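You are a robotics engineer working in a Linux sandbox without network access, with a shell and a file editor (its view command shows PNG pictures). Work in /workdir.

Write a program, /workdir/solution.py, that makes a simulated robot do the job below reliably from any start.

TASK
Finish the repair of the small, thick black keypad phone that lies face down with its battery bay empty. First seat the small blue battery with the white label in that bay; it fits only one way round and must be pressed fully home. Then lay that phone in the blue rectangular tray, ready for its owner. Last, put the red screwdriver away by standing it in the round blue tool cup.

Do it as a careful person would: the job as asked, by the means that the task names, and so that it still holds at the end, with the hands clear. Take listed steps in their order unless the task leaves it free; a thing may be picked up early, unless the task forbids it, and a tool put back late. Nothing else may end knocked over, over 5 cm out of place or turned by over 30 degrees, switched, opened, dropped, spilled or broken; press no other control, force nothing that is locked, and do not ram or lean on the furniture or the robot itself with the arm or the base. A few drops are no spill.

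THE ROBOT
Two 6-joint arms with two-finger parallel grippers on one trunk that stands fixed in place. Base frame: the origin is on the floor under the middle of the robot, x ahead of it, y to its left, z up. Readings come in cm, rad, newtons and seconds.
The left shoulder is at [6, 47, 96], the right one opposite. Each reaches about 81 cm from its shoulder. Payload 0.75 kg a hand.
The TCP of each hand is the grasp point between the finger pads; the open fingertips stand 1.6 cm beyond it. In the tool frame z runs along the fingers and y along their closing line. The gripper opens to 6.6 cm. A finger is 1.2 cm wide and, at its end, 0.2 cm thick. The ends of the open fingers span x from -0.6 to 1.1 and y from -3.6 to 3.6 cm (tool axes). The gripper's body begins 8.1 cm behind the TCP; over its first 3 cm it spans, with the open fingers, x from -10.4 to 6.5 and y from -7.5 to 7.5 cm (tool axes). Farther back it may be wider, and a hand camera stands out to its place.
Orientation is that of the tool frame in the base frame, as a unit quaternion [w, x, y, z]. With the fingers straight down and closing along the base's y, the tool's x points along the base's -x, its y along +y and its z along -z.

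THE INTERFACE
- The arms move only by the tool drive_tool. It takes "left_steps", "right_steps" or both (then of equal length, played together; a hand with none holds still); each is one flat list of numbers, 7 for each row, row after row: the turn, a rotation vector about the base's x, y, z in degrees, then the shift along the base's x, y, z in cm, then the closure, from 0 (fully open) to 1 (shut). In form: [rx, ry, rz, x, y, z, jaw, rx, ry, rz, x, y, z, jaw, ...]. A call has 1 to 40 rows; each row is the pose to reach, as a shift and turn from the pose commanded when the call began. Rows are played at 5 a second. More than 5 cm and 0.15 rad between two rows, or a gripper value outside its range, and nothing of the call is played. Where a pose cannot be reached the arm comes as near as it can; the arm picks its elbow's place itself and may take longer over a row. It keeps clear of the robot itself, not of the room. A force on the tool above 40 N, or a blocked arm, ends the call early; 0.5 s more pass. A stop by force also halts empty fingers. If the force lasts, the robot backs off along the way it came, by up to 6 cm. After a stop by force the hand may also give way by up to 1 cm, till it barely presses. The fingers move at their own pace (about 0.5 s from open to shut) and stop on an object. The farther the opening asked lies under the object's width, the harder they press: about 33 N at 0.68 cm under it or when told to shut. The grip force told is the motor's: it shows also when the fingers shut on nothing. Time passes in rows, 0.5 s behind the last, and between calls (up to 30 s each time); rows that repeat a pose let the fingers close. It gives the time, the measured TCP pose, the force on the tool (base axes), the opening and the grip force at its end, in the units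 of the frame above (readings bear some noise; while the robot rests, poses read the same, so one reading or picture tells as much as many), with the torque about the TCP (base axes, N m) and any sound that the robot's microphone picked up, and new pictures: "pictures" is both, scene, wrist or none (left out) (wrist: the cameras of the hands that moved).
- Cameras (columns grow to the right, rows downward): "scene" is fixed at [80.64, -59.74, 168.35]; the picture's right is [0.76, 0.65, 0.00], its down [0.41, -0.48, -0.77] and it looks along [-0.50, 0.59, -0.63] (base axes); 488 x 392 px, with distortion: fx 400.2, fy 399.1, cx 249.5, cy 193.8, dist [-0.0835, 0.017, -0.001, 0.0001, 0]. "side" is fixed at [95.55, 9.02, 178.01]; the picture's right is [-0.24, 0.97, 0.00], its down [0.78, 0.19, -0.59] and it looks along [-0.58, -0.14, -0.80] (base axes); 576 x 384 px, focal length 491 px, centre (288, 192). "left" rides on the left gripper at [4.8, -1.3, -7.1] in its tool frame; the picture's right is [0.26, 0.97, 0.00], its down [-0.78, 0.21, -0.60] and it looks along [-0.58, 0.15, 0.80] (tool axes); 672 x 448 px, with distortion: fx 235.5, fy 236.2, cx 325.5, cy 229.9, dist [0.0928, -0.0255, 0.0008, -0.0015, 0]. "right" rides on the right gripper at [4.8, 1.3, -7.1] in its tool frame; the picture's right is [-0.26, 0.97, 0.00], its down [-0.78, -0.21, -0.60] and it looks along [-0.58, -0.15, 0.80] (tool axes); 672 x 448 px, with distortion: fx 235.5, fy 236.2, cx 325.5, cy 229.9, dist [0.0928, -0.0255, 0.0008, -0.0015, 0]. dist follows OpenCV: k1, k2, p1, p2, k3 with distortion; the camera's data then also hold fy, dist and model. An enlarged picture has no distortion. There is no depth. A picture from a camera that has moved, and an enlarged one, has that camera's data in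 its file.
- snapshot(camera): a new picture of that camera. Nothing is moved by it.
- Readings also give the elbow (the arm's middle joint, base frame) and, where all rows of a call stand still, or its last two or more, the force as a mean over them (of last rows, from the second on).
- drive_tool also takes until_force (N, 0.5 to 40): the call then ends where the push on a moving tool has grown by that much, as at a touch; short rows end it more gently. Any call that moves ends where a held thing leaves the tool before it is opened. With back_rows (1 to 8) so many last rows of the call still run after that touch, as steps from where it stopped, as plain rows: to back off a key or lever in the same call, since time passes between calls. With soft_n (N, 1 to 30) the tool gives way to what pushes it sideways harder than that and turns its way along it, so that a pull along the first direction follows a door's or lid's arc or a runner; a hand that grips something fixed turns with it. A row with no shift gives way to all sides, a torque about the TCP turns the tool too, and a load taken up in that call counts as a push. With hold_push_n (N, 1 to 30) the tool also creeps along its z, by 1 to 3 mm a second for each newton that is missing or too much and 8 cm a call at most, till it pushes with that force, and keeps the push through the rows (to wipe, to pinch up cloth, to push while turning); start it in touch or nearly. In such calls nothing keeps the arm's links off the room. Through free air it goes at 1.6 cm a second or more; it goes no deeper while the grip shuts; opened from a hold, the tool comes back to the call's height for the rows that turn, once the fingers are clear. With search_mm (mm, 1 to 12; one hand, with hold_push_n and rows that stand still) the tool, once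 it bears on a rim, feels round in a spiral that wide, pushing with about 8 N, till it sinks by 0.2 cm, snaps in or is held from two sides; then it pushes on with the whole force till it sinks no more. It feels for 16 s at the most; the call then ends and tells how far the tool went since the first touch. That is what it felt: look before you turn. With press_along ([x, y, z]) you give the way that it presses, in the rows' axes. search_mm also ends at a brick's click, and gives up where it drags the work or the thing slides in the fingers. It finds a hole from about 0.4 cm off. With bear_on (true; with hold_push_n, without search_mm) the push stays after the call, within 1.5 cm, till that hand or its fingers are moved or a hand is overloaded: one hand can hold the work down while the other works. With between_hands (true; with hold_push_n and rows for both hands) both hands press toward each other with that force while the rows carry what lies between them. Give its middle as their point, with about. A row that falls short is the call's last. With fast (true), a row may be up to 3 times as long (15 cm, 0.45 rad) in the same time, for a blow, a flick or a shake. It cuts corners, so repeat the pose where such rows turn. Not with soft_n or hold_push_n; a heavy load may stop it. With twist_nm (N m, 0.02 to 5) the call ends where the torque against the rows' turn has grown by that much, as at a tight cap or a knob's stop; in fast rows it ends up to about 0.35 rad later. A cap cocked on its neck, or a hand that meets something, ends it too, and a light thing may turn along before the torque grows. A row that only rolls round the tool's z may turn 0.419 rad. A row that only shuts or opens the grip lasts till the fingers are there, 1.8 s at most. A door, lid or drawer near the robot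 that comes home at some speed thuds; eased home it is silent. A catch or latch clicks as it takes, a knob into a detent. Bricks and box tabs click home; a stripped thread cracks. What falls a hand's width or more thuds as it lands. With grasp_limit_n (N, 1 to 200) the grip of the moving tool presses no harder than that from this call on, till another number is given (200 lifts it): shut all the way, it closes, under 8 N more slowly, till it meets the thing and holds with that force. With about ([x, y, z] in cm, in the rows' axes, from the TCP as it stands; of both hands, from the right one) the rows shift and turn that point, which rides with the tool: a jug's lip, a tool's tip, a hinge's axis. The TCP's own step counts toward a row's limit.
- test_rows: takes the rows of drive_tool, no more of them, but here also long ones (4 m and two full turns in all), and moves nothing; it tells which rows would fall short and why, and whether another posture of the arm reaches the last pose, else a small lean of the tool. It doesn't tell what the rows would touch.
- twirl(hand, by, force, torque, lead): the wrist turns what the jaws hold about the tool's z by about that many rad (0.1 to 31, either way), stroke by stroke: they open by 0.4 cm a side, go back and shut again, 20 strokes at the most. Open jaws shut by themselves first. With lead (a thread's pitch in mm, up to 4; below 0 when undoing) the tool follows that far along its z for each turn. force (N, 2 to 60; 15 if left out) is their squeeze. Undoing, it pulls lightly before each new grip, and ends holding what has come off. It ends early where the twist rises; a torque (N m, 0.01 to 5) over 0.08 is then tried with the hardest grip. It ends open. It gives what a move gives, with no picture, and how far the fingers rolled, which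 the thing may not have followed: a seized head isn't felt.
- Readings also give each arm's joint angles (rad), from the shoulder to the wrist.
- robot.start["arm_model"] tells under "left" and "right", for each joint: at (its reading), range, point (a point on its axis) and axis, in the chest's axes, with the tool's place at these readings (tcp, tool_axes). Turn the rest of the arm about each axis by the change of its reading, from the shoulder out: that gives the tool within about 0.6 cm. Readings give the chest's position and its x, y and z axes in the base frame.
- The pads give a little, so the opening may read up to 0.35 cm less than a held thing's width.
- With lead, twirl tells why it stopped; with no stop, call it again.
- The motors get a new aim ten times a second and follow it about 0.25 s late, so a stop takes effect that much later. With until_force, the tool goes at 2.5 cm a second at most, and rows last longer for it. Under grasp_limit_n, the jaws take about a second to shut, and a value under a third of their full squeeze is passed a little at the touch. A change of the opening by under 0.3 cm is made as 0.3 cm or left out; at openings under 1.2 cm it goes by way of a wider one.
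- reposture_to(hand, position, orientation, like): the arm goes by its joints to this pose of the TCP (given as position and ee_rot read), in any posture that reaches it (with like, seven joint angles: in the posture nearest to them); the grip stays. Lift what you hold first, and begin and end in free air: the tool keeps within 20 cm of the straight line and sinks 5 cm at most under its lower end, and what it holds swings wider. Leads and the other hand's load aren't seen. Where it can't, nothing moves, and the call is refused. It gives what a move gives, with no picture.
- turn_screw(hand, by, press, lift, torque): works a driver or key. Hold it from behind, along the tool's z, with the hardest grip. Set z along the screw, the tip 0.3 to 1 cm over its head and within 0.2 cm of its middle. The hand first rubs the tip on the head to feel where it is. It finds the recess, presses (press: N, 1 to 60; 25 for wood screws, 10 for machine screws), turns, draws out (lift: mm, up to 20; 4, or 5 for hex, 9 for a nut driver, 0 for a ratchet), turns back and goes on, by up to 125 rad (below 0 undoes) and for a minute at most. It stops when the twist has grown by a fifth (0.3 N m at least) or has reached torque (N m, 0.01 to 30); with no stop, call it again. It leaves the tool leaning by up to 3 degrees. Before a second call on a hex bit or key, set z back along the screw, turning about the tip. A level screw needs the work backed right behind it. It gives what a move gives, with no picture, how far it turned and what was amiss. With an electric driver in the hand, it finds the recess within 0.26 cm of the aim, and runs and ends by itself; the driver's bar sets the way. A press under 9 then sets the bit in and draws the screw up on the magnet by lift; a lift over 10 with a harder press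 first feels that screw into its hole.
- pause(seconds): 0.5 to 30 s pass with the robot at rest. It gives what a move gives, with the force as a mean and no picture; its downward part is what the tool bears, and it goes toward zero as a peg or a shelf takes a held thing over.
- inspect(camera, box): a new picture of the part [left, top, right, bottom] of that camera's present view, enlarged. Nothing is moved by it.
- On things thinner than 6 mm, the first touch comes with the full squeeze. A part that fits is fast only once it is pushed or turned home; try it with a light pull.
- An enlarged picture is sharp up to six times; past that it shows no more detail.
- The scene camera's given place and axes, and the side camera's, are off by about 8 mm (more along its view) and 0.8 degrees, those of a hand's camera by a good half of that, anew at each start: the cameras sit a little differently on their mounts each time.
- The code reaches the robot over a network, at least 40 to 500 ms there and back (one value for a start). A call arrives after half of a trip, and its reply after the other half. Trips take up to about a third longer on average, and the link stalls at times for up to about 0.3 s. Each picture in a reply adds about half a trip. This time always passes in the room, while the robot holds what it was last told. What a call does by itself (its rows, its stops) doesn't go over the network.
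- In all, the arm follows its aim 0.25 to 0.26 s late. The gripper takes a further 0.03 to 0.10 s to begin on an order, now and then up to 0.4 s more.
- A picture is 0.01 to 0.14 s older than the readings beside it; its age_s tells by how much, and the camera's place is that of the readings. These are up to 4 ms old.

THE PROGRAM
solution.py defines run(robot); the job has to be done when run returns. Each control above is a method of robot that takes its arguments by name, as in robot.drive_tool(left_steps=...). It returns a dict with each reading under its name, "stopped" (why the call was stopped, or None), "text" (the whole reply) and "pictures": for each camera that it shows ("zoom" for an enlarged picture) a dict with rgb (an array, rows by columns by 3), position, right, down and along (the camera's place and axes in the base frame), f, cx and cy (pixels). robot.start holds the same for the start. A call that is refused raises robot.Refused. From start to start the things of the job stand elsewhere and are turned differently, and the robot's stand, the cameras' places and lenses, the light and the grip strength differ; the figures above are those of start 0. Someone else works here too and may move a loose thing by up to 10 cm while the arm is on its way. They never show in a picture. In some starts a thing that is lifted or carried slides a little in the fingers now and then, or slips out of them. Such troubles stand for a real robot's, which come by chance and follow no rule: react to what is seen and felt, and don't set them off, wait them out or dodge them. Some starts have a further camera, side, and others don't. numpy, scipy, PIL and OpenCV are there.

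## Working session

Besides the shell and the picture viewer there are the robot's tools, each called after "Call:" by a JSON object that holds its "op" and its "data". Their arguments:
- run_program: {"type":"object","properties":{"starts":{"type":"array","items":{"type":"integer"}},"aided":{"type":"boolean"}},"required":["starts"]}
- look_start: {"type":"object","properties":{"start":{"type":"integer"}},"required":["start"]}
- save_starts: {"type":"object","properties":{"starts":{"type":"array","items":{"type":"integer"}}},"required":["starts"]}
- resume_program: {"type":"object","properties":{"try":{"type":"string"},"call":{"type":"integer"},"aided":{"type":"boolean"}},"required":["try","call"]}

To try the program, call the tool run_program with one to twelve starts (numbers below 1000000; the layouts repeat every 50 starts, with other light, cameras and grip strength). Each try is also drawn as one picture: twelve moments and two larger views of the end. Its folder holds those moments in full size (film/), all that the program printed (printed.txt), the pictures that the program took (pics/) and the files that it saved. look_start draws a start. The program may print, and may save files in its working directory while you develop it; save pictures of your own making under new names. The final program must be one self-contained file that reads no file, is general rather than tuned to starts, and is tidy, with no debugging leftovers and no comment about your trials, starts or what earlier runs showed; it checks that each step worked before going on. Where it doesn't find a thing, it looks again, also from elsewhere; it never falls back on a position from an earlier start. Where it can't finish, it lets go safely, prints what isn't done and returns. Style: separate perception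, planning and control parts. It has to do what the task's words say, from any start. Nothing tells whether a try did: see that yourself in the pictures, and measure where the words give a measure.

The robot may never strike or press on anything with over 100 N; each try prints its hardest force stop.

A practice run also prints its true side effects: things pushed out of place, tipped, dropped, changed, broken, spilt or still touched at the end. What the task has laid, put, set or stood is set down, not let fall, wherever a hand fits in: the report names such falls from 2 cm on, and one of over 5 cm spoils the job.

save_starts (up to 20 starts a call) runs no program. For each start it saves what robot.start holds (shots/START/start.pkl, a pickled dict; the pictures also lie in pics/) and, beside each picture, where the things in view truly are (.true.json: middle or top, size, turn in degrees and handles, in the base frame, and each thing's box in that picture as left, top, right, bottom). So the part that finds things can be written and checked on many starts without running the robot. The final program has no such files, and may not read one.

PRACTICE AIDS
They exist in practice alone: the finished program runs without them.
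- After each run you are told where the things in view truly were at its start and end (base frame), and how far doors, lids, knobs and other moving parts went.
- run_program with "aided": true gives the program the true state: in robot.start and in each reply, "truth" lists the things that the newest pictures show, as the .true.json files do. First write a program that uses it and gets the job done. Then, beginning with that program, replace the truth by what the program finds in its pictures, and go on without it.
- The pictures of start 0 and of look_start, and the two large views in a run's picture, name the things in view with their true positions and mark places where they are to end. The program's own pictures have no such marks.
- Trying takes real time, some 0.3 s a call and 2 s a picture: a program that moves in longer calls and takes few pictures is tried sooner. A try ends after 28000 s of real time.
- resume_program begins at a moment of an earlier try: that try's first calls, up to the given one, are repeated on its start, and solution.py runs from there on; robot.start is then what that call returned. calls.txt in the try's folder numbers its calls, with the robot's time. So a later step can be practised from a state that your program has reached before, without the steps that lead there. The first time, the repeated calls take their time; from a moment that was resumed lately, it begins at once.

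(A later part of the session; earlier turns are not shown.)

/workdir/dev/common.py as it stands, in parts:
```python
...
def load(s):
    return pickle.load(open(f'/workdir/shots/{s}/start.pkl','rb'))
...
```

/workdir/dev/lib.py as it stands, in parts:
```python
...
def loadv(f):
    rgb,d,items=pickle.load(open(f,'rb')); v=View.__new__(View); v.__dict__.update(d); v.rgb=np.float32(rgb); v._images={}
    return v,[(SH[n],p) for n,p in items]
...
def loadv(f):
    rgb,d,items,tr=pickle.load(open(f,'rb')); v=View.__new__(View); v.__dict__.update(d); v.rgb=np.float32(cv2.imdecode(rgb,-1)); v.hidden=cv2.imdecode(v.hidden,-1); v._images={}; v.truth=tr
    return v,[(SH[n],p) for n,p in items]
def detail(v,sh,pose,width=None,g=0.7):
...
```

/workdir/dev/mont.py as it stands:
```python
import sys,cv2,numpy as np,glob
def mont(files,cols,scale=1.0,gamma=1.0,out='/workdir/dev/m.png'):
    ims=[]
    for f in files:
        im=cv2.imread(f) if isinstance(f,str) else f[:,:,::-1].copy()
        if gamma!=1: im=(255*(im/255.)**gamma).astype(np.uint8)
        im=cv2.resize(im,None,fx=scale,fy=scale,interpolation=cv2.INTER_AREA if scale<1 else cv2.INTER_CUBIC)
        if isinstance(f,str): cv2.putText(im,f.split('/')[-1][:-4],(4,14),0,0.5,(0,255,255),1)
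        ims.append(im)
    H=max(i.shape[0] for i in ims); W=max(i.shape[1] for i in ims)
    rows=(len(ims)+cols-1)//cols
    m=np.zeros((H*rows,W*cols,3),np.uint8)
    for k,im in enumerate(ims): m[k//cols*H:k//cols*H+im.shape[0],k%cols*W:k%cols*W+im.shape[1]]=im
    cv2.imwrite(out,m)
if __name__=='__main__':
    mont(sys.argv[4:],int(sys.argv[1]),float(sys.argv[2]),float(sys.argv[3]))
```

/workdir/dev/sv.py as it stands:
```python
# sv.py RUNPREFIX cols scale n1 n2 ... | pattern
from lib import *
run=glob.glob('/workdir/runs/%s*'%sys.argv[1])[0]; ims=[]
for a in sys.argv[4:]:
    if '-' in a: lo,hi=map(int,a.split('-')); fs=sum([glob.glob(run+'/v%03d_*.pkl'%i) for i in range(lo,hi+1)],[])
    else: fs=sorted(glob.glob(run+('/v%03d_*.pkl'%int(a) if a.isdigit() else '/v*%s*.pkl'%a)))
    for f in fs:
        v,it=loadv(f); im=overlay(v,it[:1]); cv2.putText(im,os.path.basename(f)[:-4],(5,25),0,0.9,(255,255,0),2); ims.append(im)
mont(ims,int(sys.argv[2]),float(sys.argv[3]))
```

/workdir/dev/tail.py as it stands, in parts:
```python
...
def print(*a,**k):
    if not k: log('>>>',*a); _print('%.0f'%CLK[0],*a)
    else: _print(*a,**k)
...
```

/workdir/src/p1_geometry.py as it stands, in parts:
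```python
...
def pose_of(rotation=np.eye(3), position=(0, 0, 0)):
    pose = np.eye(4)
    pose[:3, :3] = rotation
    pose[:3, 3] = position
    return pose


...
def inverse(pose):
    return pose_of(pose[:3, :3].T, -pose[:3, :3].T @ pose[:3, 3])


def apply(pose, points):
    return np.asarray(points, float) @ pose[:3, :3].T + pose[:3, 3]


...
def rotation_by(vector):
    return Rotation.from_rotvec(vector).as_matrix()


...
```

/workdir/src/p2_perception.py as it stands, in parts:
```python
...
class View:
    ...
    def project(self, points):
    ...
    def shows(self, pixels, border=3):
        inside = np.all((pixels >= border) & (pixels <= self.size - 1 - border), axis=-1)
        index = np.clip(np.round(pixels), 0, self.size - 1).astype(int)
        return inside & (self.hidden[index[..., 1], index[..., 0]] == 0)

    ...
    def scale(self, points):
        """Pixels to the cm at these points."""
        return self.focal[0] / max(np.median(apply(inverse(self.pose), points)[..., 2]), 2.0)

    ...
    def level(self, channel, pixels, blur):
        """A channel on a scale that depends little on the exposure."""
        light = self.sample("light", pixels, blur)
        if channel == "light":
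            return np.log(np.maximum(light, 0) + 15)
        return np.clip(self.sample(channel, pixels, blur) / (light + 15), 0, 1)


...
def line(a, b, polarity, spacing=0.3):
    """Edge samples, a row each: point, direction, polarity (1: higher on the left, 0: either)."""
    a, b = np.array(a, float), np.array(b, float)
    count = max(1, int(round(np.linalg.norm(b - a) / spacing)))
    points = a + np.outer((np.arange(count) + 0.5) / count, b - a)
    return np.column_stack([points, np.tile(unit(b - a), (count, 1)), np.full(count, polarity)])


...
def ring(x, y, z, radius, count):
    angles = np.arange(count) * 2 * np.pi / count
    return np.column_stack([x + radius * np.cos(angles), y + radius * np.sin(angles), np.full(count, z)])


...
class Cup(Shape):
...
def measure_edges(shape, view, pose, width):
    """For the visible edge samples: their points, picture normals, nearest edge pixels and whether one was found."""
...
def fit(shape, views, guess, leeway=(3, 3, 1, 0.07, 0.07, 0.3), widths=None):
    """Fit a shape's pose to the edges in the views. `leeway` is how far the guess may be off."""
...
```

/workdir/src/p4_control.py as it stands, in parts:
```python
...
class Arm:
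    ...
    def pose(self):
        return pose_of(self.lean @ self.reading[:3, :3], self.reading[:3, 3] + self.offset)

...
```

View /workdir/dev/m.png

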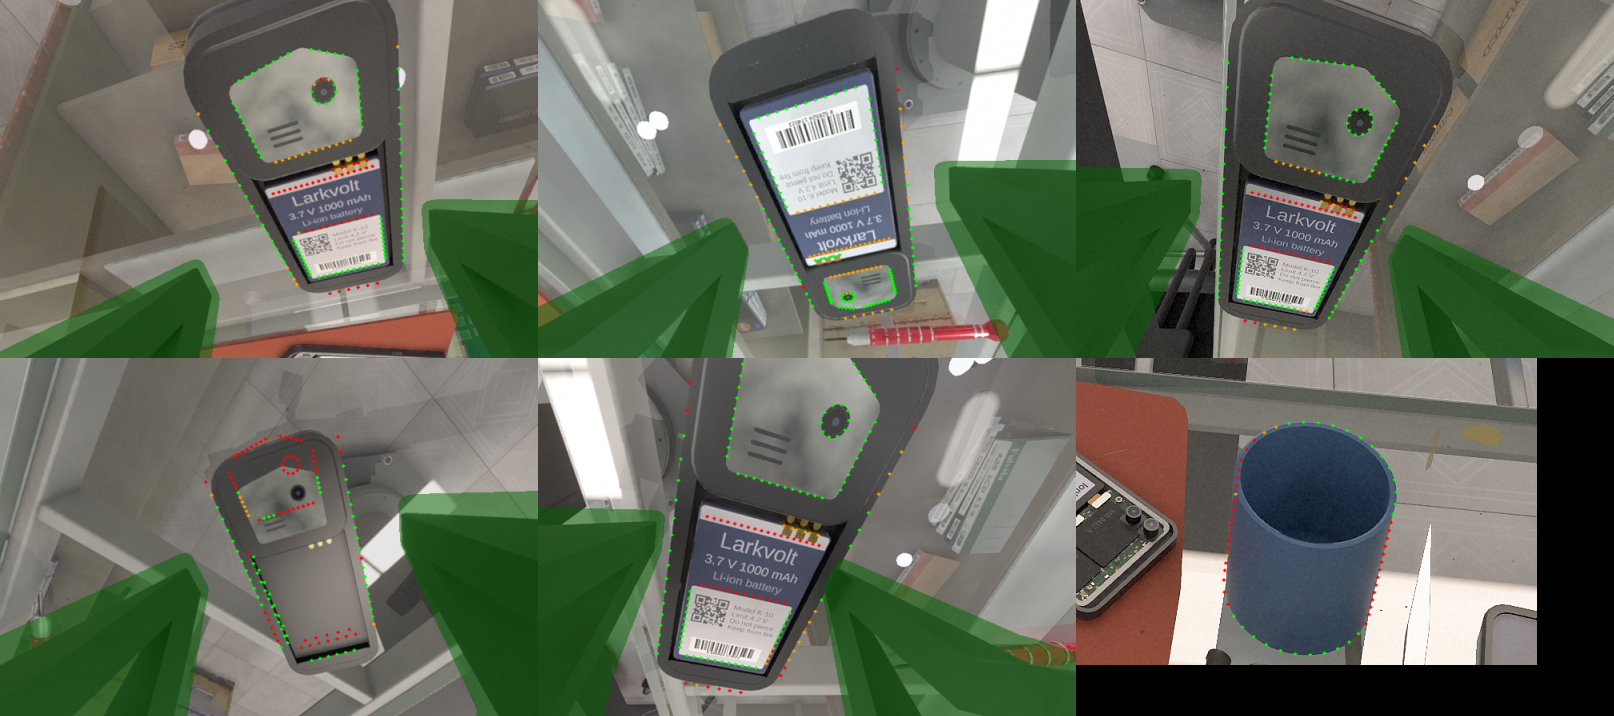

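```bash
cd /workdir; f() { grep -v "settle\|lean\|viewpoint" runs/015_start$1/log.txt | awk -v a=$2 -v b=$3 '$2>=a && $2<=b' | sed 's/(the readings are.*//; s/; the commanded.*//' | cut -c1-175; }; f 3 77 136; echo; f 13 133 245
```

```text
 50   77.7   travel right [35.37 -2.35 95.16] err [-0.02 -0.03  0.03] 0.2 q [ 0.97  0.81  0.83  0.05  1.43 -0.77]
 51   77.7 v022_Loaded doubt 1.0 sup 0.94 seen 1.00 delta [ 0.07  0.07  0.02 -0.35  0.23 -0.01] TRUE err (-0.1 -0.2 0.7) foot 90.0
 51   77.7 v023_PhoneB doubt 0.3 sup 0.91 seen 1.00 delta [ 0.   -0.01 -0.02  0.37 -0.33 -0.05] TRUE err (-0.1 -0.2 0.6) foot 90.0
 51   77.7 v024_Batter doubt 1.0 sup 1.00 seen 1.00 delta [ 0.01  0.02  0.02 -0.23  0.16 -0.06] TRUE err (-0.0 -0.0 0.6) foot 90.9
 51   77.7 BAY [ 0.01  0.02  0.02 -0.23  0.16 -0.06]
 51   77.7 PLAN phone with its battery left cost 2.0 y -0.2 tilt 12 roll 0 cam +1 goal tilt 12
 53   87.7   travel right [ 25.  -40.9 113. ] err [0.1  0.28 1.2 ] 1.6 q [ 0.37 -0.3   1.57 -0.05  1.85  0.34]
 56   98.5   travel left [35.28  0.83 96.47] err [-0.18  0.24 -1.55] 1.7 q [-0.97  0.77  0.91 -0.1   1.3   0.47]
 57   98.5 v025_Loaded doubt 2.0 sup 0.74 seen 1.00 delta [ 0.41  0.55  0.02 -1.    0.95  1.67] TRUE err (0.3 0.4 2.3) foot 90.0
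 58   98.5   watch []
 58   98.5 PLAN phone with its battery left cost 2.0 y -0.2 tilt 12 roll 0 cam +1 goal tilt 12
 60  102.2   travel left [35.62 -0.67 93.97] err [ 0.03 -0.01  0.1 ] 0.3 q [-0.98  0.82  0.87 -0.1   1.26  0.43]
 61  102.2 v026_Loaded doubt 0.4 sup 0.72 seen 1.00 delta [-0.06 -0.03  0.05  0.07  0.14  0.07] TRUE err (0.2 0.5 0.8) foot 90.0
 67  110.1 v027_Loaded doubt 0.3 sup 0.70 seen 0.40 delta [-2.77 -2.45  0.15  2.73 -2.87 89.65] TRUE err (-2.1 -2.4 90.4) foot 90.0
 67  110.1 >>> setback: the phone with its battery has moved
 68  112.9 PLAN phone with its battery left cost 3.0 y -0.2 tilt -12 roll 0 cam -1 goal tilt 12
 70  119.7   travel left [32.63 -3.46 96.29] err [-0.57  1.69 -2.84] 8.7 q [-1.14  1.24  0.07  0.18  1.96  1.9 ]
 71  119.7 v028_Loaded doubt 2.0 sup 0.83 seen 0.96 delta [  2.12  -2.34  -0.03  -3.46  -0.54 -96.27] TRUE err (0.6 0.3 1.1) foot 90.0
 71  119.7 >>> setback: the phone with its battery has moved
 72  123.3 STOPPED stopped in row 11 (left hand): the force on the tool passed its limit at 40 N 
 72  123.3 >>> setback: the left arm was stopped: stopped in row 11 (left hand): the force on the tool passed its limit at 40 N 
 73  125.8 STOPPED stopped in row 10 (left hand): the force on the tool passed its limit at 40 N 
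 73  125.8 >>> setback: the left arm was stopped: stopped in row 10 (left hand): the force on the tool passed its limit at 40 N 
 74  127.3 FORCE left [11.4, -26.5, 20.6]
 74  127.3 PLAN phone with its battery left cost 2.0 y -0.2 tilt 12 roll 0 cam +1 goal tilt 12
 75  128.5 FORCE left [-0.3, 0.9, 12.9]
 76  135.2   travel left [35.03  1.05 96.47] err [-0.22  0.25 -2.33] 2.6 q [-0.97  0.77  0.93 -0.11  1.3   0.58]
 77  135.2 v029_Loaded_FAIL doubt 2.0
 79  135.2 v030_Loaded doubt 2.0 sup 0.94 seen 0.39 delta [-0.   -0.   -0.01 -0.    0.32 -0.06] TRUE err (-0.0 0.3 0.2) foot 90.0
 79  135.2 >>> setback: the phone with its battery was not where it was expected
 79  135.2 PLAN phone with its battery left cost 3.1 y -1.5 tilt -6 roll 0 cam +1 goal tilt 6

 82  133.0   travel right [39.05 -2.23 95.06] err [-0.06 -0.08 -0.21] 0.7 q [0.87 0.83 0.81 0.19 1.36 2.12]
 83  133.0 v027_Loaded doubt 1.0 sup 0.94 seen 1.00 delta [-0.04 -0.09 -0.03  0.52  0.07  0.04] TRUE err (-0.3 0.5 -1.1) foot 90.0
 83  133.0 v028_PhoneB doubt 0.3 sup 0.92 seen 1.00 delta [-0.    0.02 -0.   -0.47 -0.3  -0.15] TRUE err (-0.2 0.5 -1.2) foot 90.0
 83  133.0 v029_Batter doubt 1.0 sup 1.00 seen 1.00 delta [ 0.01 -0.03 -0.02  0.55  0.34  0.19] TRUE err (-0.2 0.4 -1.0) foot 90.9
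 83  133.0 BAY [ 0.01 -0.03 -0.02  0.55  0.34  0.19]
 83  133.0 PLAN phone with its battery left cost 2.8 y -0.2 tilt 18 roll 0 cam -1 goal tilt 18
 85  143.0   travel right [ 25.   -40.89 113.  ] err [0.15 0.24 1.38] 1.9 q [ 0.26 -0.29  1.55  0.06  1.87  0.25]
 88  153.5   travel left [37.01 -0.37 96.52] err [-0.02  0.2  -1.49] 1.8 q [-0.95  0.78  0.92 -0.12  1.19  0.39]
 89  153.5 v030_Loaded doubt 2.0 sup 0.94 seen 0.98 delta [-0.49  0.56 -0.73 -2.41  3.75 -1.8 ] TRUE err (0.4 0.1 -3.0) foot 90.0
 90  153.5   watch []
 90  153.5 PLAN phone with its battery left cost 3.0 y -0.2 tilt 18 roll 0 cam -1 goal tilt 18
 92  157.8   travel left [39.61 -3.21 94.02] err [ 0.    0.16 -0.15] 0.1 q [-0.97  0.95  0.67 -0.04  1.25  0.4 ]
 93  157.8 v031_Loaded doubt 0.4 sup 0.95 seen 1.00 delta [-0.04 -0.03  0.04 -0.11 -0.03  0.25] TRUE err (0.2 -0.2 -0.8) foot 90.0
 99  165.1 v032_Loaded doubt 0.3 sup 0.84 seen 0.98 delta [ 0.01 -0.02 -0.02  0.04  0.16 -0.13] TRUE err (0.2 -0.1 -1.2) foot 90.0
101  168.5   GRIP 5.12
102  171.1 STOPPED stopped in row 6 (left hand): the held thing left the tool
102  171.1 >>> setback: the phone with its battery slipped out of the fingers
103  173.4 PLAN phone with its battery left cost 2.9 y -0.2 tilt 18 roll 0 cam -1 goal tilt 18
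105  177.6   travel left [37.34 -0.84 96.52] err [ 0.07 -0.13 -0.38] 0.3 q [-0.98  0.81  0.85 -0.04  1.22  0.38]
106  177.6 v033_Loaded doubt 2.0 sup 0.99 seen 1.00 delta [-0.01  0.21  0.05  0.01 -0.05 -0.59] TRUE err (0.2 -0.2 -0.7) foot 90.0
107  177.6   watch []
107  177.6 PLAN phone with its battery left cost 3.0 y -0.2 tilt 18 roll 0 cam -1 goal tilt 18
109  181.6   travel left [39.63 -3.2  94.02] err [-0.01  0.17  0.16] 0.2 q [-0.97  0.95  0.65 -0.04  1.26  0.4 ]
110  181.6 v034_Loaded doubt 0.4 sup 0.98 seen 0.99 delta [ 0.02 -0.04 -0.05 -0.03 -0.05  0.19] TRUE err (0.2 -0.1 0.1) foot 90.0
115  187.5 v035_Loaded doubt 0.3 sup 0.83 seen 0.98 delta [ 0.   -0.05 -0.01 -0.04  0.03 -0.2 ] TRUE err (0.2 -0.1 -0.3) foot 90.0
116  189.6   GRIP 5.12
118  191.4 v036_held sup 0.81 seen 0.92 delta [-0.12 -0.02  0.02  0.02  0.29 -0.09]
118  191.4 PLAN phone with its battery left cost 3.0 y -0.2 tilt 18 roll -0 cam -1 goal tilt 18
119  195.0 STOPPED stopped in row 10 (left hand): the held thing left the tool
119  195.0 >>> setback: the phone with its battery slipped out of the fingers
119  195.0 PLAN phone with its battery left cost 2.5 y -0.2 tilt 12 roll 0 cam -1 goal tilt 12
121  198.2   travel left [43.23  3.84 96.47] err [-0.14 -0.01 -0.26] 0.5 q [-0.85  0.88  0.7  -0.03  1.4   0.52]
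122  198.2 v037_Loaded doubt 2.0 sup 0.97 seen 0.89 delta [ 2.04  2.12  0.24 -0.74 -0.14  1.91] TRUE err (0.2 -0.1 0.1) foot 90.0
123  198.2   watch []
123  198.2 PLAN phone with its battery left cost 3.0 y -0.2 tilt 18 roll 0 cam -1 goal tilt 18
125  201.8   travel left [41.59 -0.76 94.02] err [0.13 0.03 0.11] 0.5 q [-0.91  0.92  0.7  -0.05  1.25  0.44]
126  201.8 v038_Loaded doubt 0.4 sup 0.98 seen 0.99 delta [-0.09  0.1  -0.25  0.6  -0.08 -0.37] TRUE err (0.2 -0.2 -2.2) foot 90.0
133  210.5 v039_Loaded doubt 0.3 sup 0.82 seen 0.98 delta [ 0.04 -0.05 -0.   -0.03 -0.01 -0.27] TRUE err (0.1 -0.1 -2.1) foot 90.0
135  213.4   GRIP 5.12
137  215.2 v040_held sup 0.83 seen 0.93 delta [-0.1  -0.    0.01 -0.01  0.25 -0.28]
137  215.2 PLAN phone with its battery left cost 2.4 y -0.3 tilt 18 roll -0 cam -1 goal tilt 18
139  229.6   travel left [38.44 49.23 97.69] err [ 0.01 -0.15  1.54] 1.8 q [ 0.24  0.1   1.76 -0.3   1.29  1.84]
140  229.6 v041_Tray doubt 2.0 sup 0.98 seen 0.60 delta [-1.52 -0.91  0.06  0.15  3.4  -1.87] TRUE err (-1.5 -0.4 -2.3) foot 90.0
140  229.6 PLAN phone with its battery left cost 2.3 y -0.3 tilt 18 roll -0 cam -1 goal tilt 18
141  233.4 STOPPED stopped in row 12 (left hand): the held thing left the tool
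141  233.4 >>> setback: the phone with its battery slipped out of the fingers
141  233.4 PLAN phone with its battery left cost 2.0 y -0.2 tilt -6 roll 0 cam +1 goal tilt 6
143  241.0   travel left [41.19 37.09 98.05] err [-0.1  -0.01 -0.43] 2.6 q [-0.25  0.28  1.57 -0.05  1.33 -1.85]
144  241.0 v042_Loaded_FAIL doubt 2.0
146  241.0 v043_Loaded_FAIL doubt 2.0
150  244.7 v044_Loaded_FAIL doubt 2.0
151  244.7 v045_Loaded_FAIL doubt 2.0
155  244.7 v046_Loaded_FAIL doubt 2.0
```

View /workdir/runs/015_start13/film.png

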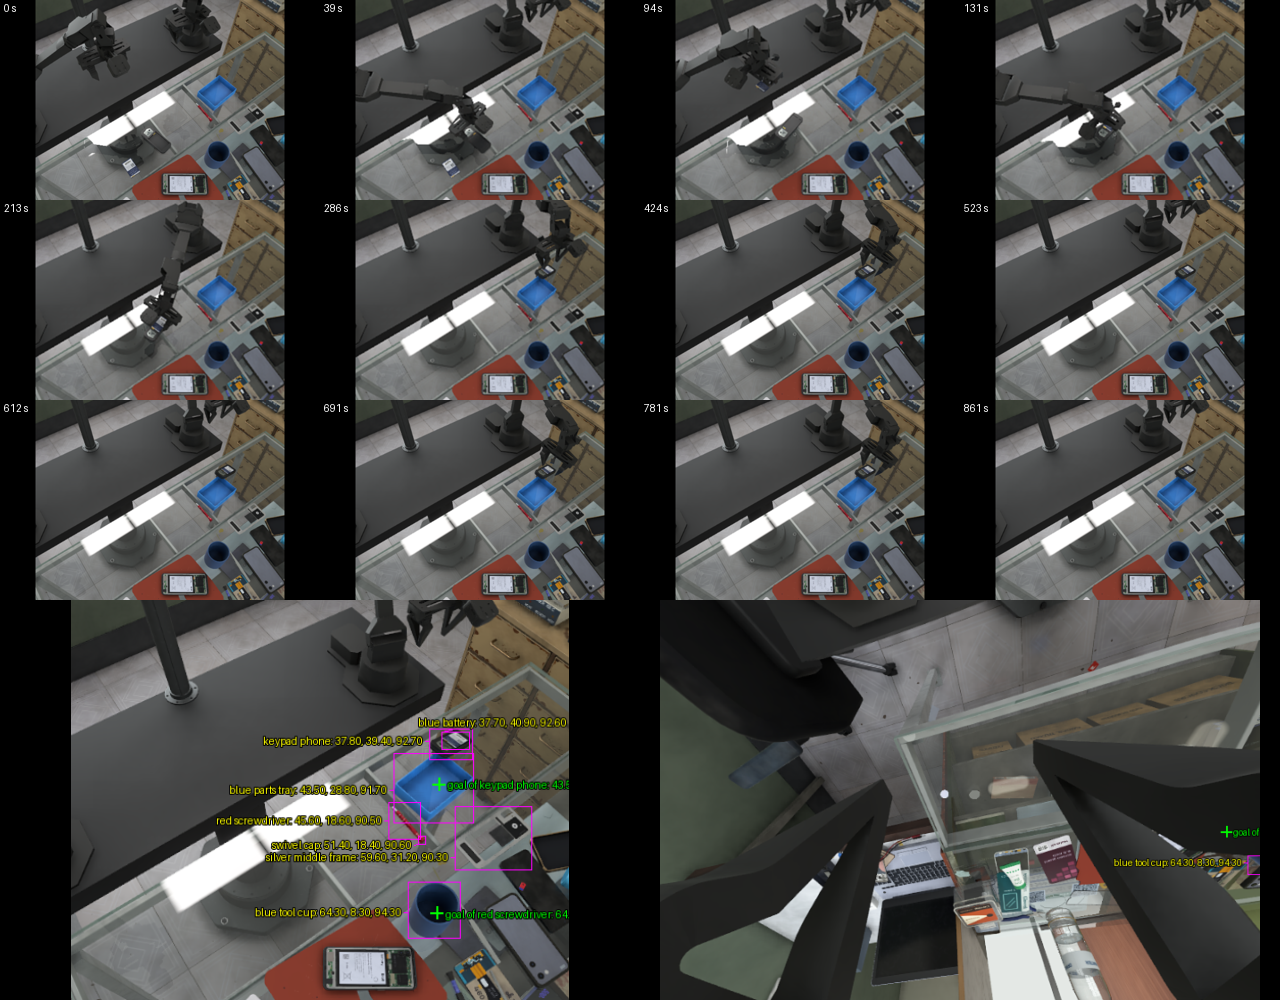

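```bash
cd /workdir; head -c 600 runs/015_start13/calls.txt; echo; grep -n "^ *\(101\|102\|116\|117\|119\|141\)\b" runs/015_start13/calls.txt | cut -c1-400; cd dev; python sv.py 015_start13 4 0.55 35-36 40-44 46
```

```text
1 6.6 s drive_tool
2 6.7 s inspect
3 15.6 s drive_tool
4 17.2 s drive_tool
5 17.3 s inspect
6 17.7 s snapshot
7 18.2 s inspect
8 19.1 s inspect
9 19.4 s inspect
10 19.7 s inspect
11 20.5 s inspect
12 20.8 s inspect
13 21.1 s snapshot
14 21.8 s inspect
15 24.3 s drive_tool
16 33.0 s drive_tool
17 34.0 s drive_tool
18 34.2 s inspect
19 34.5 s snapshot
20 35.7 s drive_tool
21 37.4 s drive_tool
22 37.5 s inspect
23 38.6 s drive_tool
24 40.8 s drive_tool
25 42.9 s drive_tool
26 44.3 s drive_tool
27 45.7 s drive_tool
28 45.8 s inspect
29 47.8 s drive_tool
30 49.6 s drive_tool
31 49.7 s inspect
32 56
101:101 168.5 s drive_tool
102:102 171.1 s drive_tool
116:116 189.6 s drive_tool
117:117 191.4 s drive_tool
119:119 195.0 s drive_tool
141:141 233.4 s drive_tool
```

View /workdir/dev/m.png

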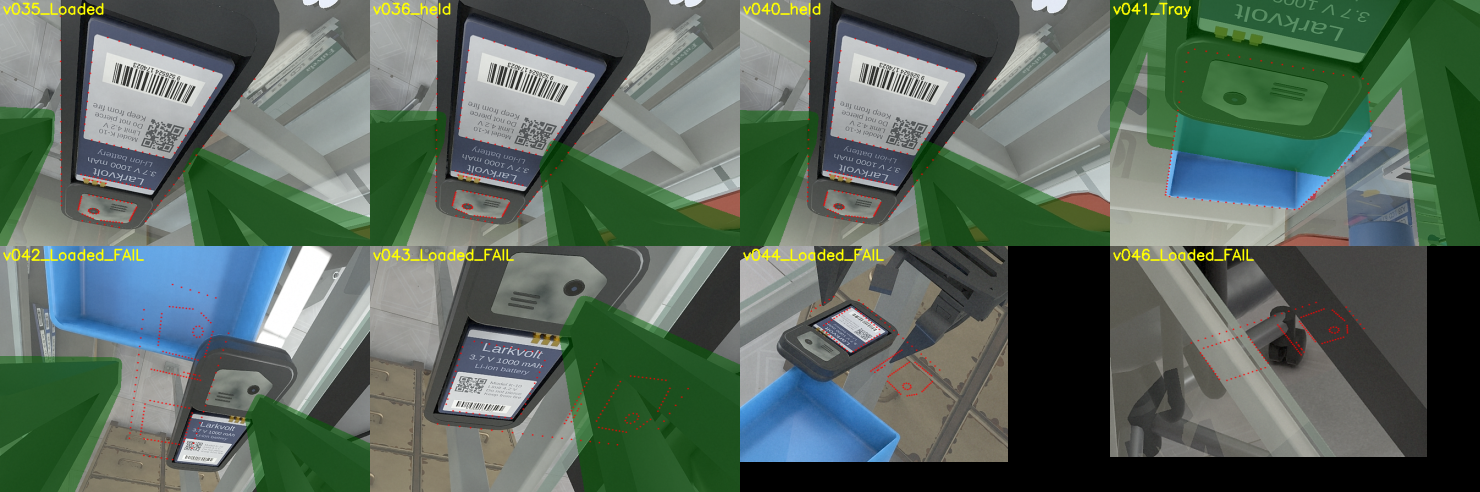

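```bash
cd /workdir/dev; cat > cal_ph.py <<'E'
from lib import *
class Probe(Shape):
    contrast=0.06
    def __init__(s,e): s.e=e
    def edges(s,eye): return s.e
rows={k:[] for k in ('x+','x-','y+','y-')}
fs=sorted(glob.glob('/workdir/runs/01[45]*/v*_Phone.pkl')+glob.glob('/workdir/runs/01[45]*/v*_PhoneB.pkl'))
for f in fs:
    v,it=loadv(f); sh,p=it[0]
    eye=apply(inverse(p),v.eye)
    if eye[2]>30: continue
    for k,e,ax,sg,ext in (('x+',line((2.6,-4,1.41),(2.6,4,1.41),0,0.4),0,1,2.6),('x-',line((-2.6,-4,1.41),(-2.6,4,1.41),0,0.4),0,-1,2.6),('y+',line((-1.3,6.1,1.41),(1.3,6.1,1.41),0,0.2),1,1,6.1),('y-',line((-1.3,-6.1,1.41),(1.3,-6.1,1.41),0,0.2),1,-1,6.1)):
        m=measure_edges(Probe(e),v,p,0.25)
        if m is None: continue
        pts,nor,tg,found=m[:4]
        if found.sum()<6: continue
        d=np.zeros(3); d[ax]=sg*0.01
        a=v.project(apply(p,pts)); b=v.project(apply(p,pts+d))
        off=0.01*np.sum((tg-a)*nor,1)/np.sum((b-a)*nor,1)
        rows[k].append(((ext-sg*eye[ax])/(eye[2]-1.41),np.median(off[found])))
for k,r in rows.items():
    r=np.array(sorted(r)); print(k,len(r))
    for c in np.array_split(r,7): print('   tan %.2f off %.3f sd %.3f'%(c[:,0].mean(),np.median(c[:,1]),c[:,1].std()))
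E
python cal_ph.py; python -c "
import json,glob
t=json.load(open(glob.glob('/workdir/shots/8/pics/*scene.true.json')[0]))
for x in (t if isinstance(t,list) else t['things']):
    if x['name'] in('keypad phone','blue tool cup','red screwdriver','blue parts tray','swivel cap','blue battery'): print(x)
"
```

```text
x+ 55
   tan -0.07 off -0.000 sd 0.084
   tan 0.15 off 0.003 sd 0.002
   tan 0.31 off 0.010 sd 0.075
   tan 0.36 off 0.003 sd 0.003
   tan 0.40 off 0.004 sd 0.027
   tan 0.43 off 0.007 sd 0.005
   tan 0.54 off 0.009 sd 0.004
x- 41
   tan -0.04 off -0.006 sd 0.026
   tan 0.14 off -0.001 sd 0.001
   tan 0.17 off -0.001 sd 0.004
   tan 0.20 off 0.001 sd 0.003
   tan 0.40 off 0.006 sd 0.004
   tan 0.45 off 0.004 sd 0.004
   tan 0.58 off 0.011 sd 0.005
y+ 51
   tan 0.14 off -0.001 sd 0.013
   tan 0.87 off 0.052 sd 0.054
   tan 1.13 off 0.082 sd 0.064
   tan 1.25 off 0.091 sd 0.047
   tan 1.35 off 0.081 sd 0.048
   tan 1.51 off 0.126 sd 0.010
   tan 1.96 off 0.133 sd 0.019
y- 51
   tan -0.40 off -0.046 sd 0.086
   tan -0.02 off -0.048 sd 0.023
   tan 0.01 off -0.005 sd 0.025
   tan 0.07 off -0.002 sd 0.013
   tan 0.21 off -0.002 sd 0.003
   tan 0.93 off 0.000 sd 0.010
   tan 1.42 off 0.017 sd 0.015
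{'name': 'keypad phone', 'centre': [34.3, -3.2, 90.7], 'size': [5.2, 12.2, 1.4], 'yaw': -123.0, 'tilt': 0, 'foot_top_z': [90.0, 91.4], 'box': [209, 229, 250, 279]}
{'name': 'blue parts tray', 'centre': [36.2, 23.6, 91.7], 'size': [10.0, 14.0, 3.5], 'yaw': -30.0, 'tilt': 0, 'foot_top_z': [90.0, 93.5], 'box': [273, 163, 346, 212]}
{'name': 'red screwdriver', 'centre': [50.3, 7.6, 90.5], 'size': [1.0, 10.3, 0.9], 'yaw': -101.0, 'tilt': 1, 'foot_top_z': [89.9, 91.0], 'box': [306, 242, 347, 273]}
{'name': 'blue tool cup', 'centre': [61.1, 7.5, 94.3], 'size': [7.6, 7.4, 8.5], 'yaw': -90.0, 'tilt': 0, 'foot_top_z': [90.0, 98.5], 'box': [358, 239, 409, 301]}
{'name': 'swivel cap', 'centre': [44.7, 8.7, 90.6], 'moves': 'turns', 'axis': [0.98, -0.19, -0.02], 'pivot': [44.8, 8.6, 90.6], 'now': -0.0, 'shut_open': [0.0, 360.0], 'box': [302, 238, 309, 245]}
{'name': 'blue battery', 'centre': [44.0, -18.0, 90.3], 'size': [3.9, 6.4, 0.5], 'yaw': -90.0, 'tilt': 0, 'foot_top_z': [90.0, 90.5], 'box': [196, 314, 239, 351]}
```

```bash
cd /workdir/dev; cat > cal_cup.py <<'E'
from lib import *
fs=sorted(glob.glob('/workdir/runs/01[45]*/v*_Cup*.pkl')); V=[loadv(f) for f in fs][:12]; print(len(fs))
for r0,r1,h in ((3.75,3.75,8.5),(3.65,3.65,8.5),(3.6,3.6,8.5),(3.55,3.55,8.5),(3.5,3.5,8.5),(3.5,3.6,8.5),(3.4,3.6,8.5),(3.45,3.45,8.5)):
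    c=Cup(); c.corners=np.vstack([ring(0,0,0,r0,48),ring(0,0,h,r1,48)])
    res=[fit(c,[v],it[0][1],widths=(1,0.5,0.3,0.15,0.1,0.05)) for v,it in V]
    print(r0,r1,h,np.array([r.support for r in res]),'%.3f'%np.mean([r.support for r in res]),np.array([r.pose[2,3]-90 for r in res]).mean().round(2))
E
python cal_cup.py; python - <<'E'
from lib import *
# rectified strips of the screwdriver
ims=[]
for n in (38,39):
    v,it=loadv(glob.glob('/workdir/runs/014*/v%03d*'%n)[0]); p=it[0][1]
    ys=np.arange(-7,6,0.01); xs=np.arange(-1,1,0.01)
    P=np.stack(np.broadcast_arrays(xs[:,None],ys,0.0*ys),-1)
    eye=apply(inverse(p),v.eye); print(eye)
    px=v.project(apply(p,P)).astype(np.float32)
    im=cv2.remap(np.uint8(v.rgb),px[...,0],px[...,1],cv2.INTER_CUBIC)
    for y in range(-7,6): cv2.line(im,((y+7)*100,0),((y+7)*100,20),(0,0,0),1); cv2.putText(im,str(y),((y+7)*100+2,15),0,0.45,(0,0,0))
    ims.append(im)
cv2.imwrite('m.png',np.vstack(ims)[...,::-1])
E
```

```text
13
3.75 3.75 8.5 [0.52 0.47 0.5  0.67 0.63 0.64 0.67 0.67 0.45 0.62 0.46 0.64] 0.579 -0.8
3.65 3.65 8.5 [0.6  0.54 0.17 0.66 0.74 0.59 0.7  0.74 0.42 0.54 0.43 0.71] 0.570 -0.14
3.6 3.6 8.5 [0.59 0.47 0.05 0.16 0.72 0.57 0.54 0.58 0.41 0.12 0.45 0.66] 0.442 0.17
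3.55 3.55 8.5 [0.43 0.32 0.32 0.54 0.63 0.29 0.16 0.53 0.43 0.42 0.39 0.54] 0.417 0.33
3.5 3.5 8.5 [0.43 0.26 0.36 0.49 0.47 0.43 0.5  0.54 0.36 0.39 0.43 0.37] 0.419 0.25
3.5 3.6 8.5 [0.7  0.53 0.37 0.54 0.51 0.46 0.5  0.5  0.45 0.46 0.46 0.51] 0.499 0.4
3.4 3.6 8.5 [0.78 0.42 0.33 0.5  0.46 0.45 0.42 0.49 0.45 0.41 0.46 0.24] 0.450 0.47
3.45 3.45 8.5 [0.35 0.28 0.33 0.39 0.41 0.39 0.38 0.45 0.37 0.37 0.42 0.37] 0.376 0.06
[-1.74  0.46 12.79]
[-0.95 -1.84 10.51]
```

View /workdir/dev/m.png

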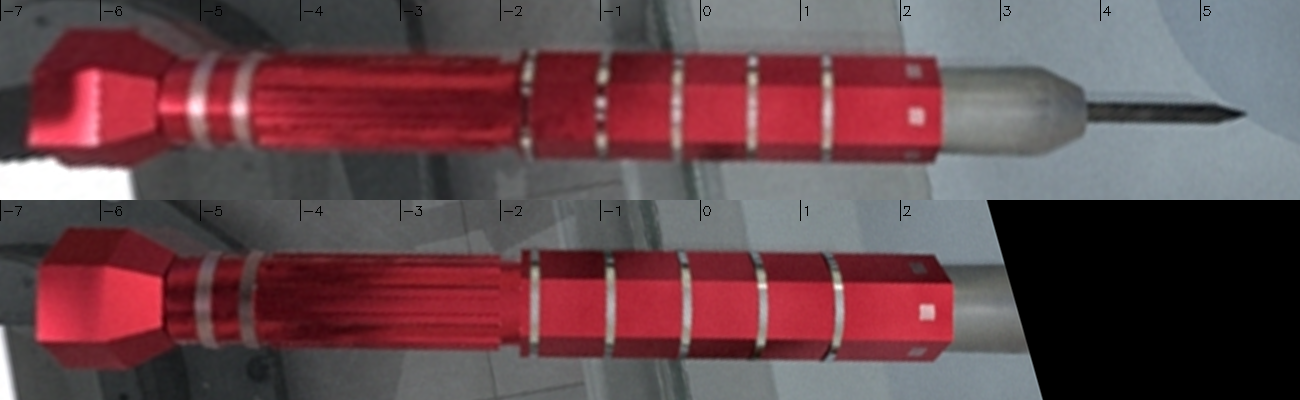

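```bash
cd /workdir/dev; python - <<'E'
from lib import *
fs=sorted(glob.glob('/workdir/runs/01[45]*/v*_Cup*.pkl')); V=[loadv(f) for f in fs][:4]
ims=[]
for v,it in V:
    c=Cup(); c.corners=np.vstack([ring(0,0,0,3.65,48),ring(0,0,8.5,3.65,48)])
    r=fit(c,[v],it[0][1],widths=(1,0.5,0.3,0.15,0.1,0.05)); ims.append(detail(v,c,r.pose))
mont(ims,2,1.1)
E
```

```text
(no output)
```

View /workdir/dev/m.png

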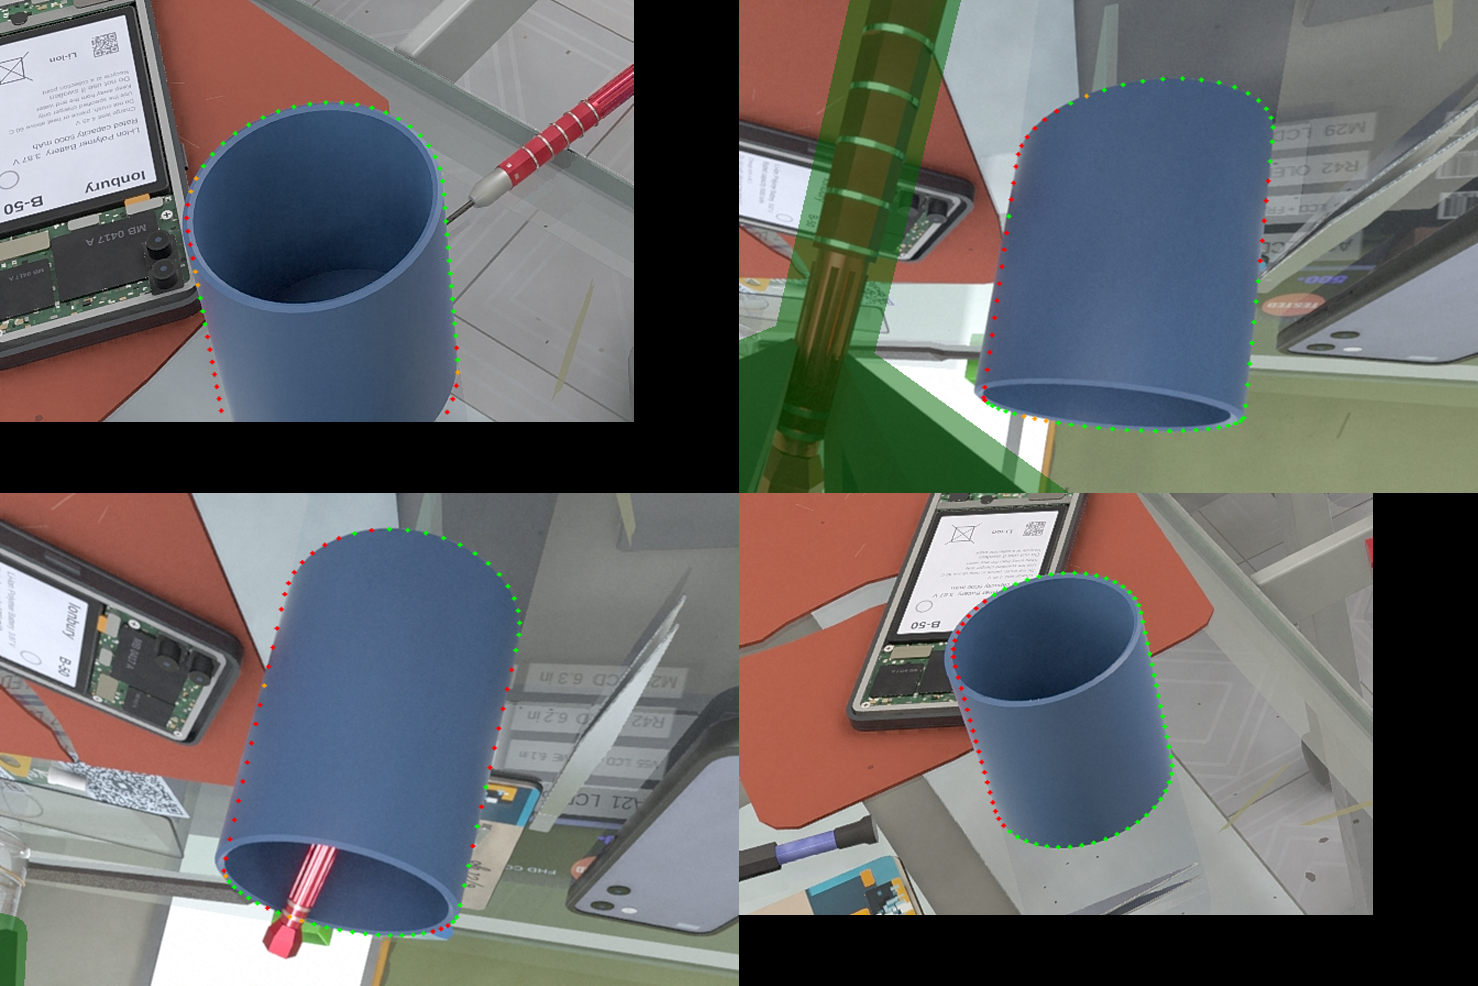

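```bash
cd /workdir/dev; sed -i 's/for r0,r1,h in .*/for r0,r1,h in [(a,b,8.5) for a in (3.2,3.3,3.4,3.5) for b in (3.7,3.75,3.8,3.85)]:/' cal_cup.py; python cal_cup.py | awk '{print $1,$2,$(NF-1),$NF}'
```

```text
13  13 13
3.2 3.7 0.424 0.73
3.2 3.75 0.421 0.51
3.2 3.8 0.416 0.25
3.2 3.85 0.434 0.18
3.3 3.7 0.367 0.45
3.3 3.75 0.448 0.41
3.3 3.8 0.465 0.22
3.3 3.85 0.473 0.06
3.4 3.7 0.408 0.38
3.4 3.75 0.382 0.35
3.4 3.8 0.464 0.06
3.4 3.85 0.526 -0.18
3.5 3.7 0.473 0.3
3.5 3.75 0.490 0.14
3.5 3.8 0.503 -0.15
3.5 3.85 0.616 -0.49
```

```bash
cd /workdir/dev; cat > cal_cup.py <<'E'
from lib import *
from scipy.optimize import least_squares
fs=sorted(glob.glob('/workdir/runs/01[45]*/v*_Cup*.pkl')); V=[loadv(f) for f in fs]
ims=[]
for v,it in V:
    p0=it[0][1]
    b=v.level('blue',np.stack(np.meshgrid(np.arange(v.size[0]),np.arange(v.size[1])),-1),0.5)
    lab,n=ndimage.label(ndimage.binary_opening(b>0.13,iterations=2)); c=v.project(apply(p0,[(0,0,4)]))[0].astype(int)
    m=ndimage.binary_fill_holes(lab==lab[c[1],c[0]])
    C=max(cv2.findContours(np.uint8(m),cv2.RETR_EXTERNAL,cv2.CHAIN_APPROX_NONE)[0],key=len)[::4,0].astype(float)
    C=C[v.shows(C,4)]
    def hull(q):
        p=p0@pose_of(rotation_by([q[3],q[4],0]),q[:3])
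        return cv2.convexHull(np.float32(v.project(apply(p,np.vstack([ring(0,0,0,q[5],90),ring(0,0,8.5,q[6],90)])))))
    def res(q):
        h=hull(q); return np.r_[[cv2.pointPolygonTest(h,tuple(u),True)-0.5 for u in C],q[3:5]*30]
    r=least_squares(res,[0,0,0,0,0,3.5,3.75],loss='cauchy',diff_step=None,jac='3-point',x_scale=[1,1,1,.1,.1,1,1],method='trf') if 0 else None
    q=np.array([0,0,0,0,0,3.5,3.75])
    for s in (8,4,2,2,1,1,1):
        e=res(q); J=np.column_stack([(res(q+d)-res(q-d))/2 /d.sum() for d in np.diag([.02,.02,.02,.002,.002,.02,.02])]); w=1/(1+(e/s)**2); w[-2:]=1
        q=q-np.linalg.solve(J.T@(J*w[:,None])+1e-3*np.eye(7),J.T@(w*e))
    e=res(q); print(q[:3],np.degrees(q[3:5]),q[5:],'med %.2f'%np.median(abs(e)),'scale %.0f'%v.scale(p0[None,:3,3]))
    im=np.uint8(v.rgb).copy(); cv2.polylines(im,[np.int32(hull(q))],True,(255,255,0),1); 
    for u in C: im[int(u[1]),int(u[0])]=(255,0,0)
    ims.append(im)
mont(ims[:4],2,1.0)
E
python cal_cup.py
```

```text
[-1.89 -1.55 -3.05] [1.41 0.43] [3.77 4.  ] med 0.31 scale 29
[-0.2   0.1   0.01] [ 1.26 -0.08] [3.64 3.79] med 0.44 scale 27
[-0.4   0.16  0.12] [1.38 1.24] [3.61 3.8 ] med 0.92 scale 29
[-0.07  0.12 -0.1 ] [1.68 1.21] [3.65 3.84] med 0.31 scale 21
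[ 0.12  0.4  -0.76] [-2.63 -1.1 ] [3.68 3.91] med 0.21 scale 21
[-0.08 -0.1  -0.42] [1.76 1.26] [3.68 3.87] med 0.39 scale 22
[-0.33  0.64 -1.37] [-2.48  0.38] [3.71 3.93] med 0.34 scale 22
[-0.06  0.16 -0.48] [-1.15 -1.91] [3.7  3.87] med 0.58 scale 22
[ 1.52 -0.31  1.31] [-1.37 -3.65] [3.26 3.73] med 0.64 scale 25
[ 0.18 -0.58  0.31] [ 0.03 -1.24] [3.59 3.86] med 0.29 scale 21
[ 1.81 -0.41  1.67] [-0.61 -2.8 ] [3.25 3.73] med 0.62 scale 24
[-1.47 -3.34  3.02] [-1.16  2.22] [3.56 3.74] med 0.64 scale 21
[-0.01  0.13 -0.39] [ 0.06 -1.89] [3.62 3.87] med 0.33 scale 22
```

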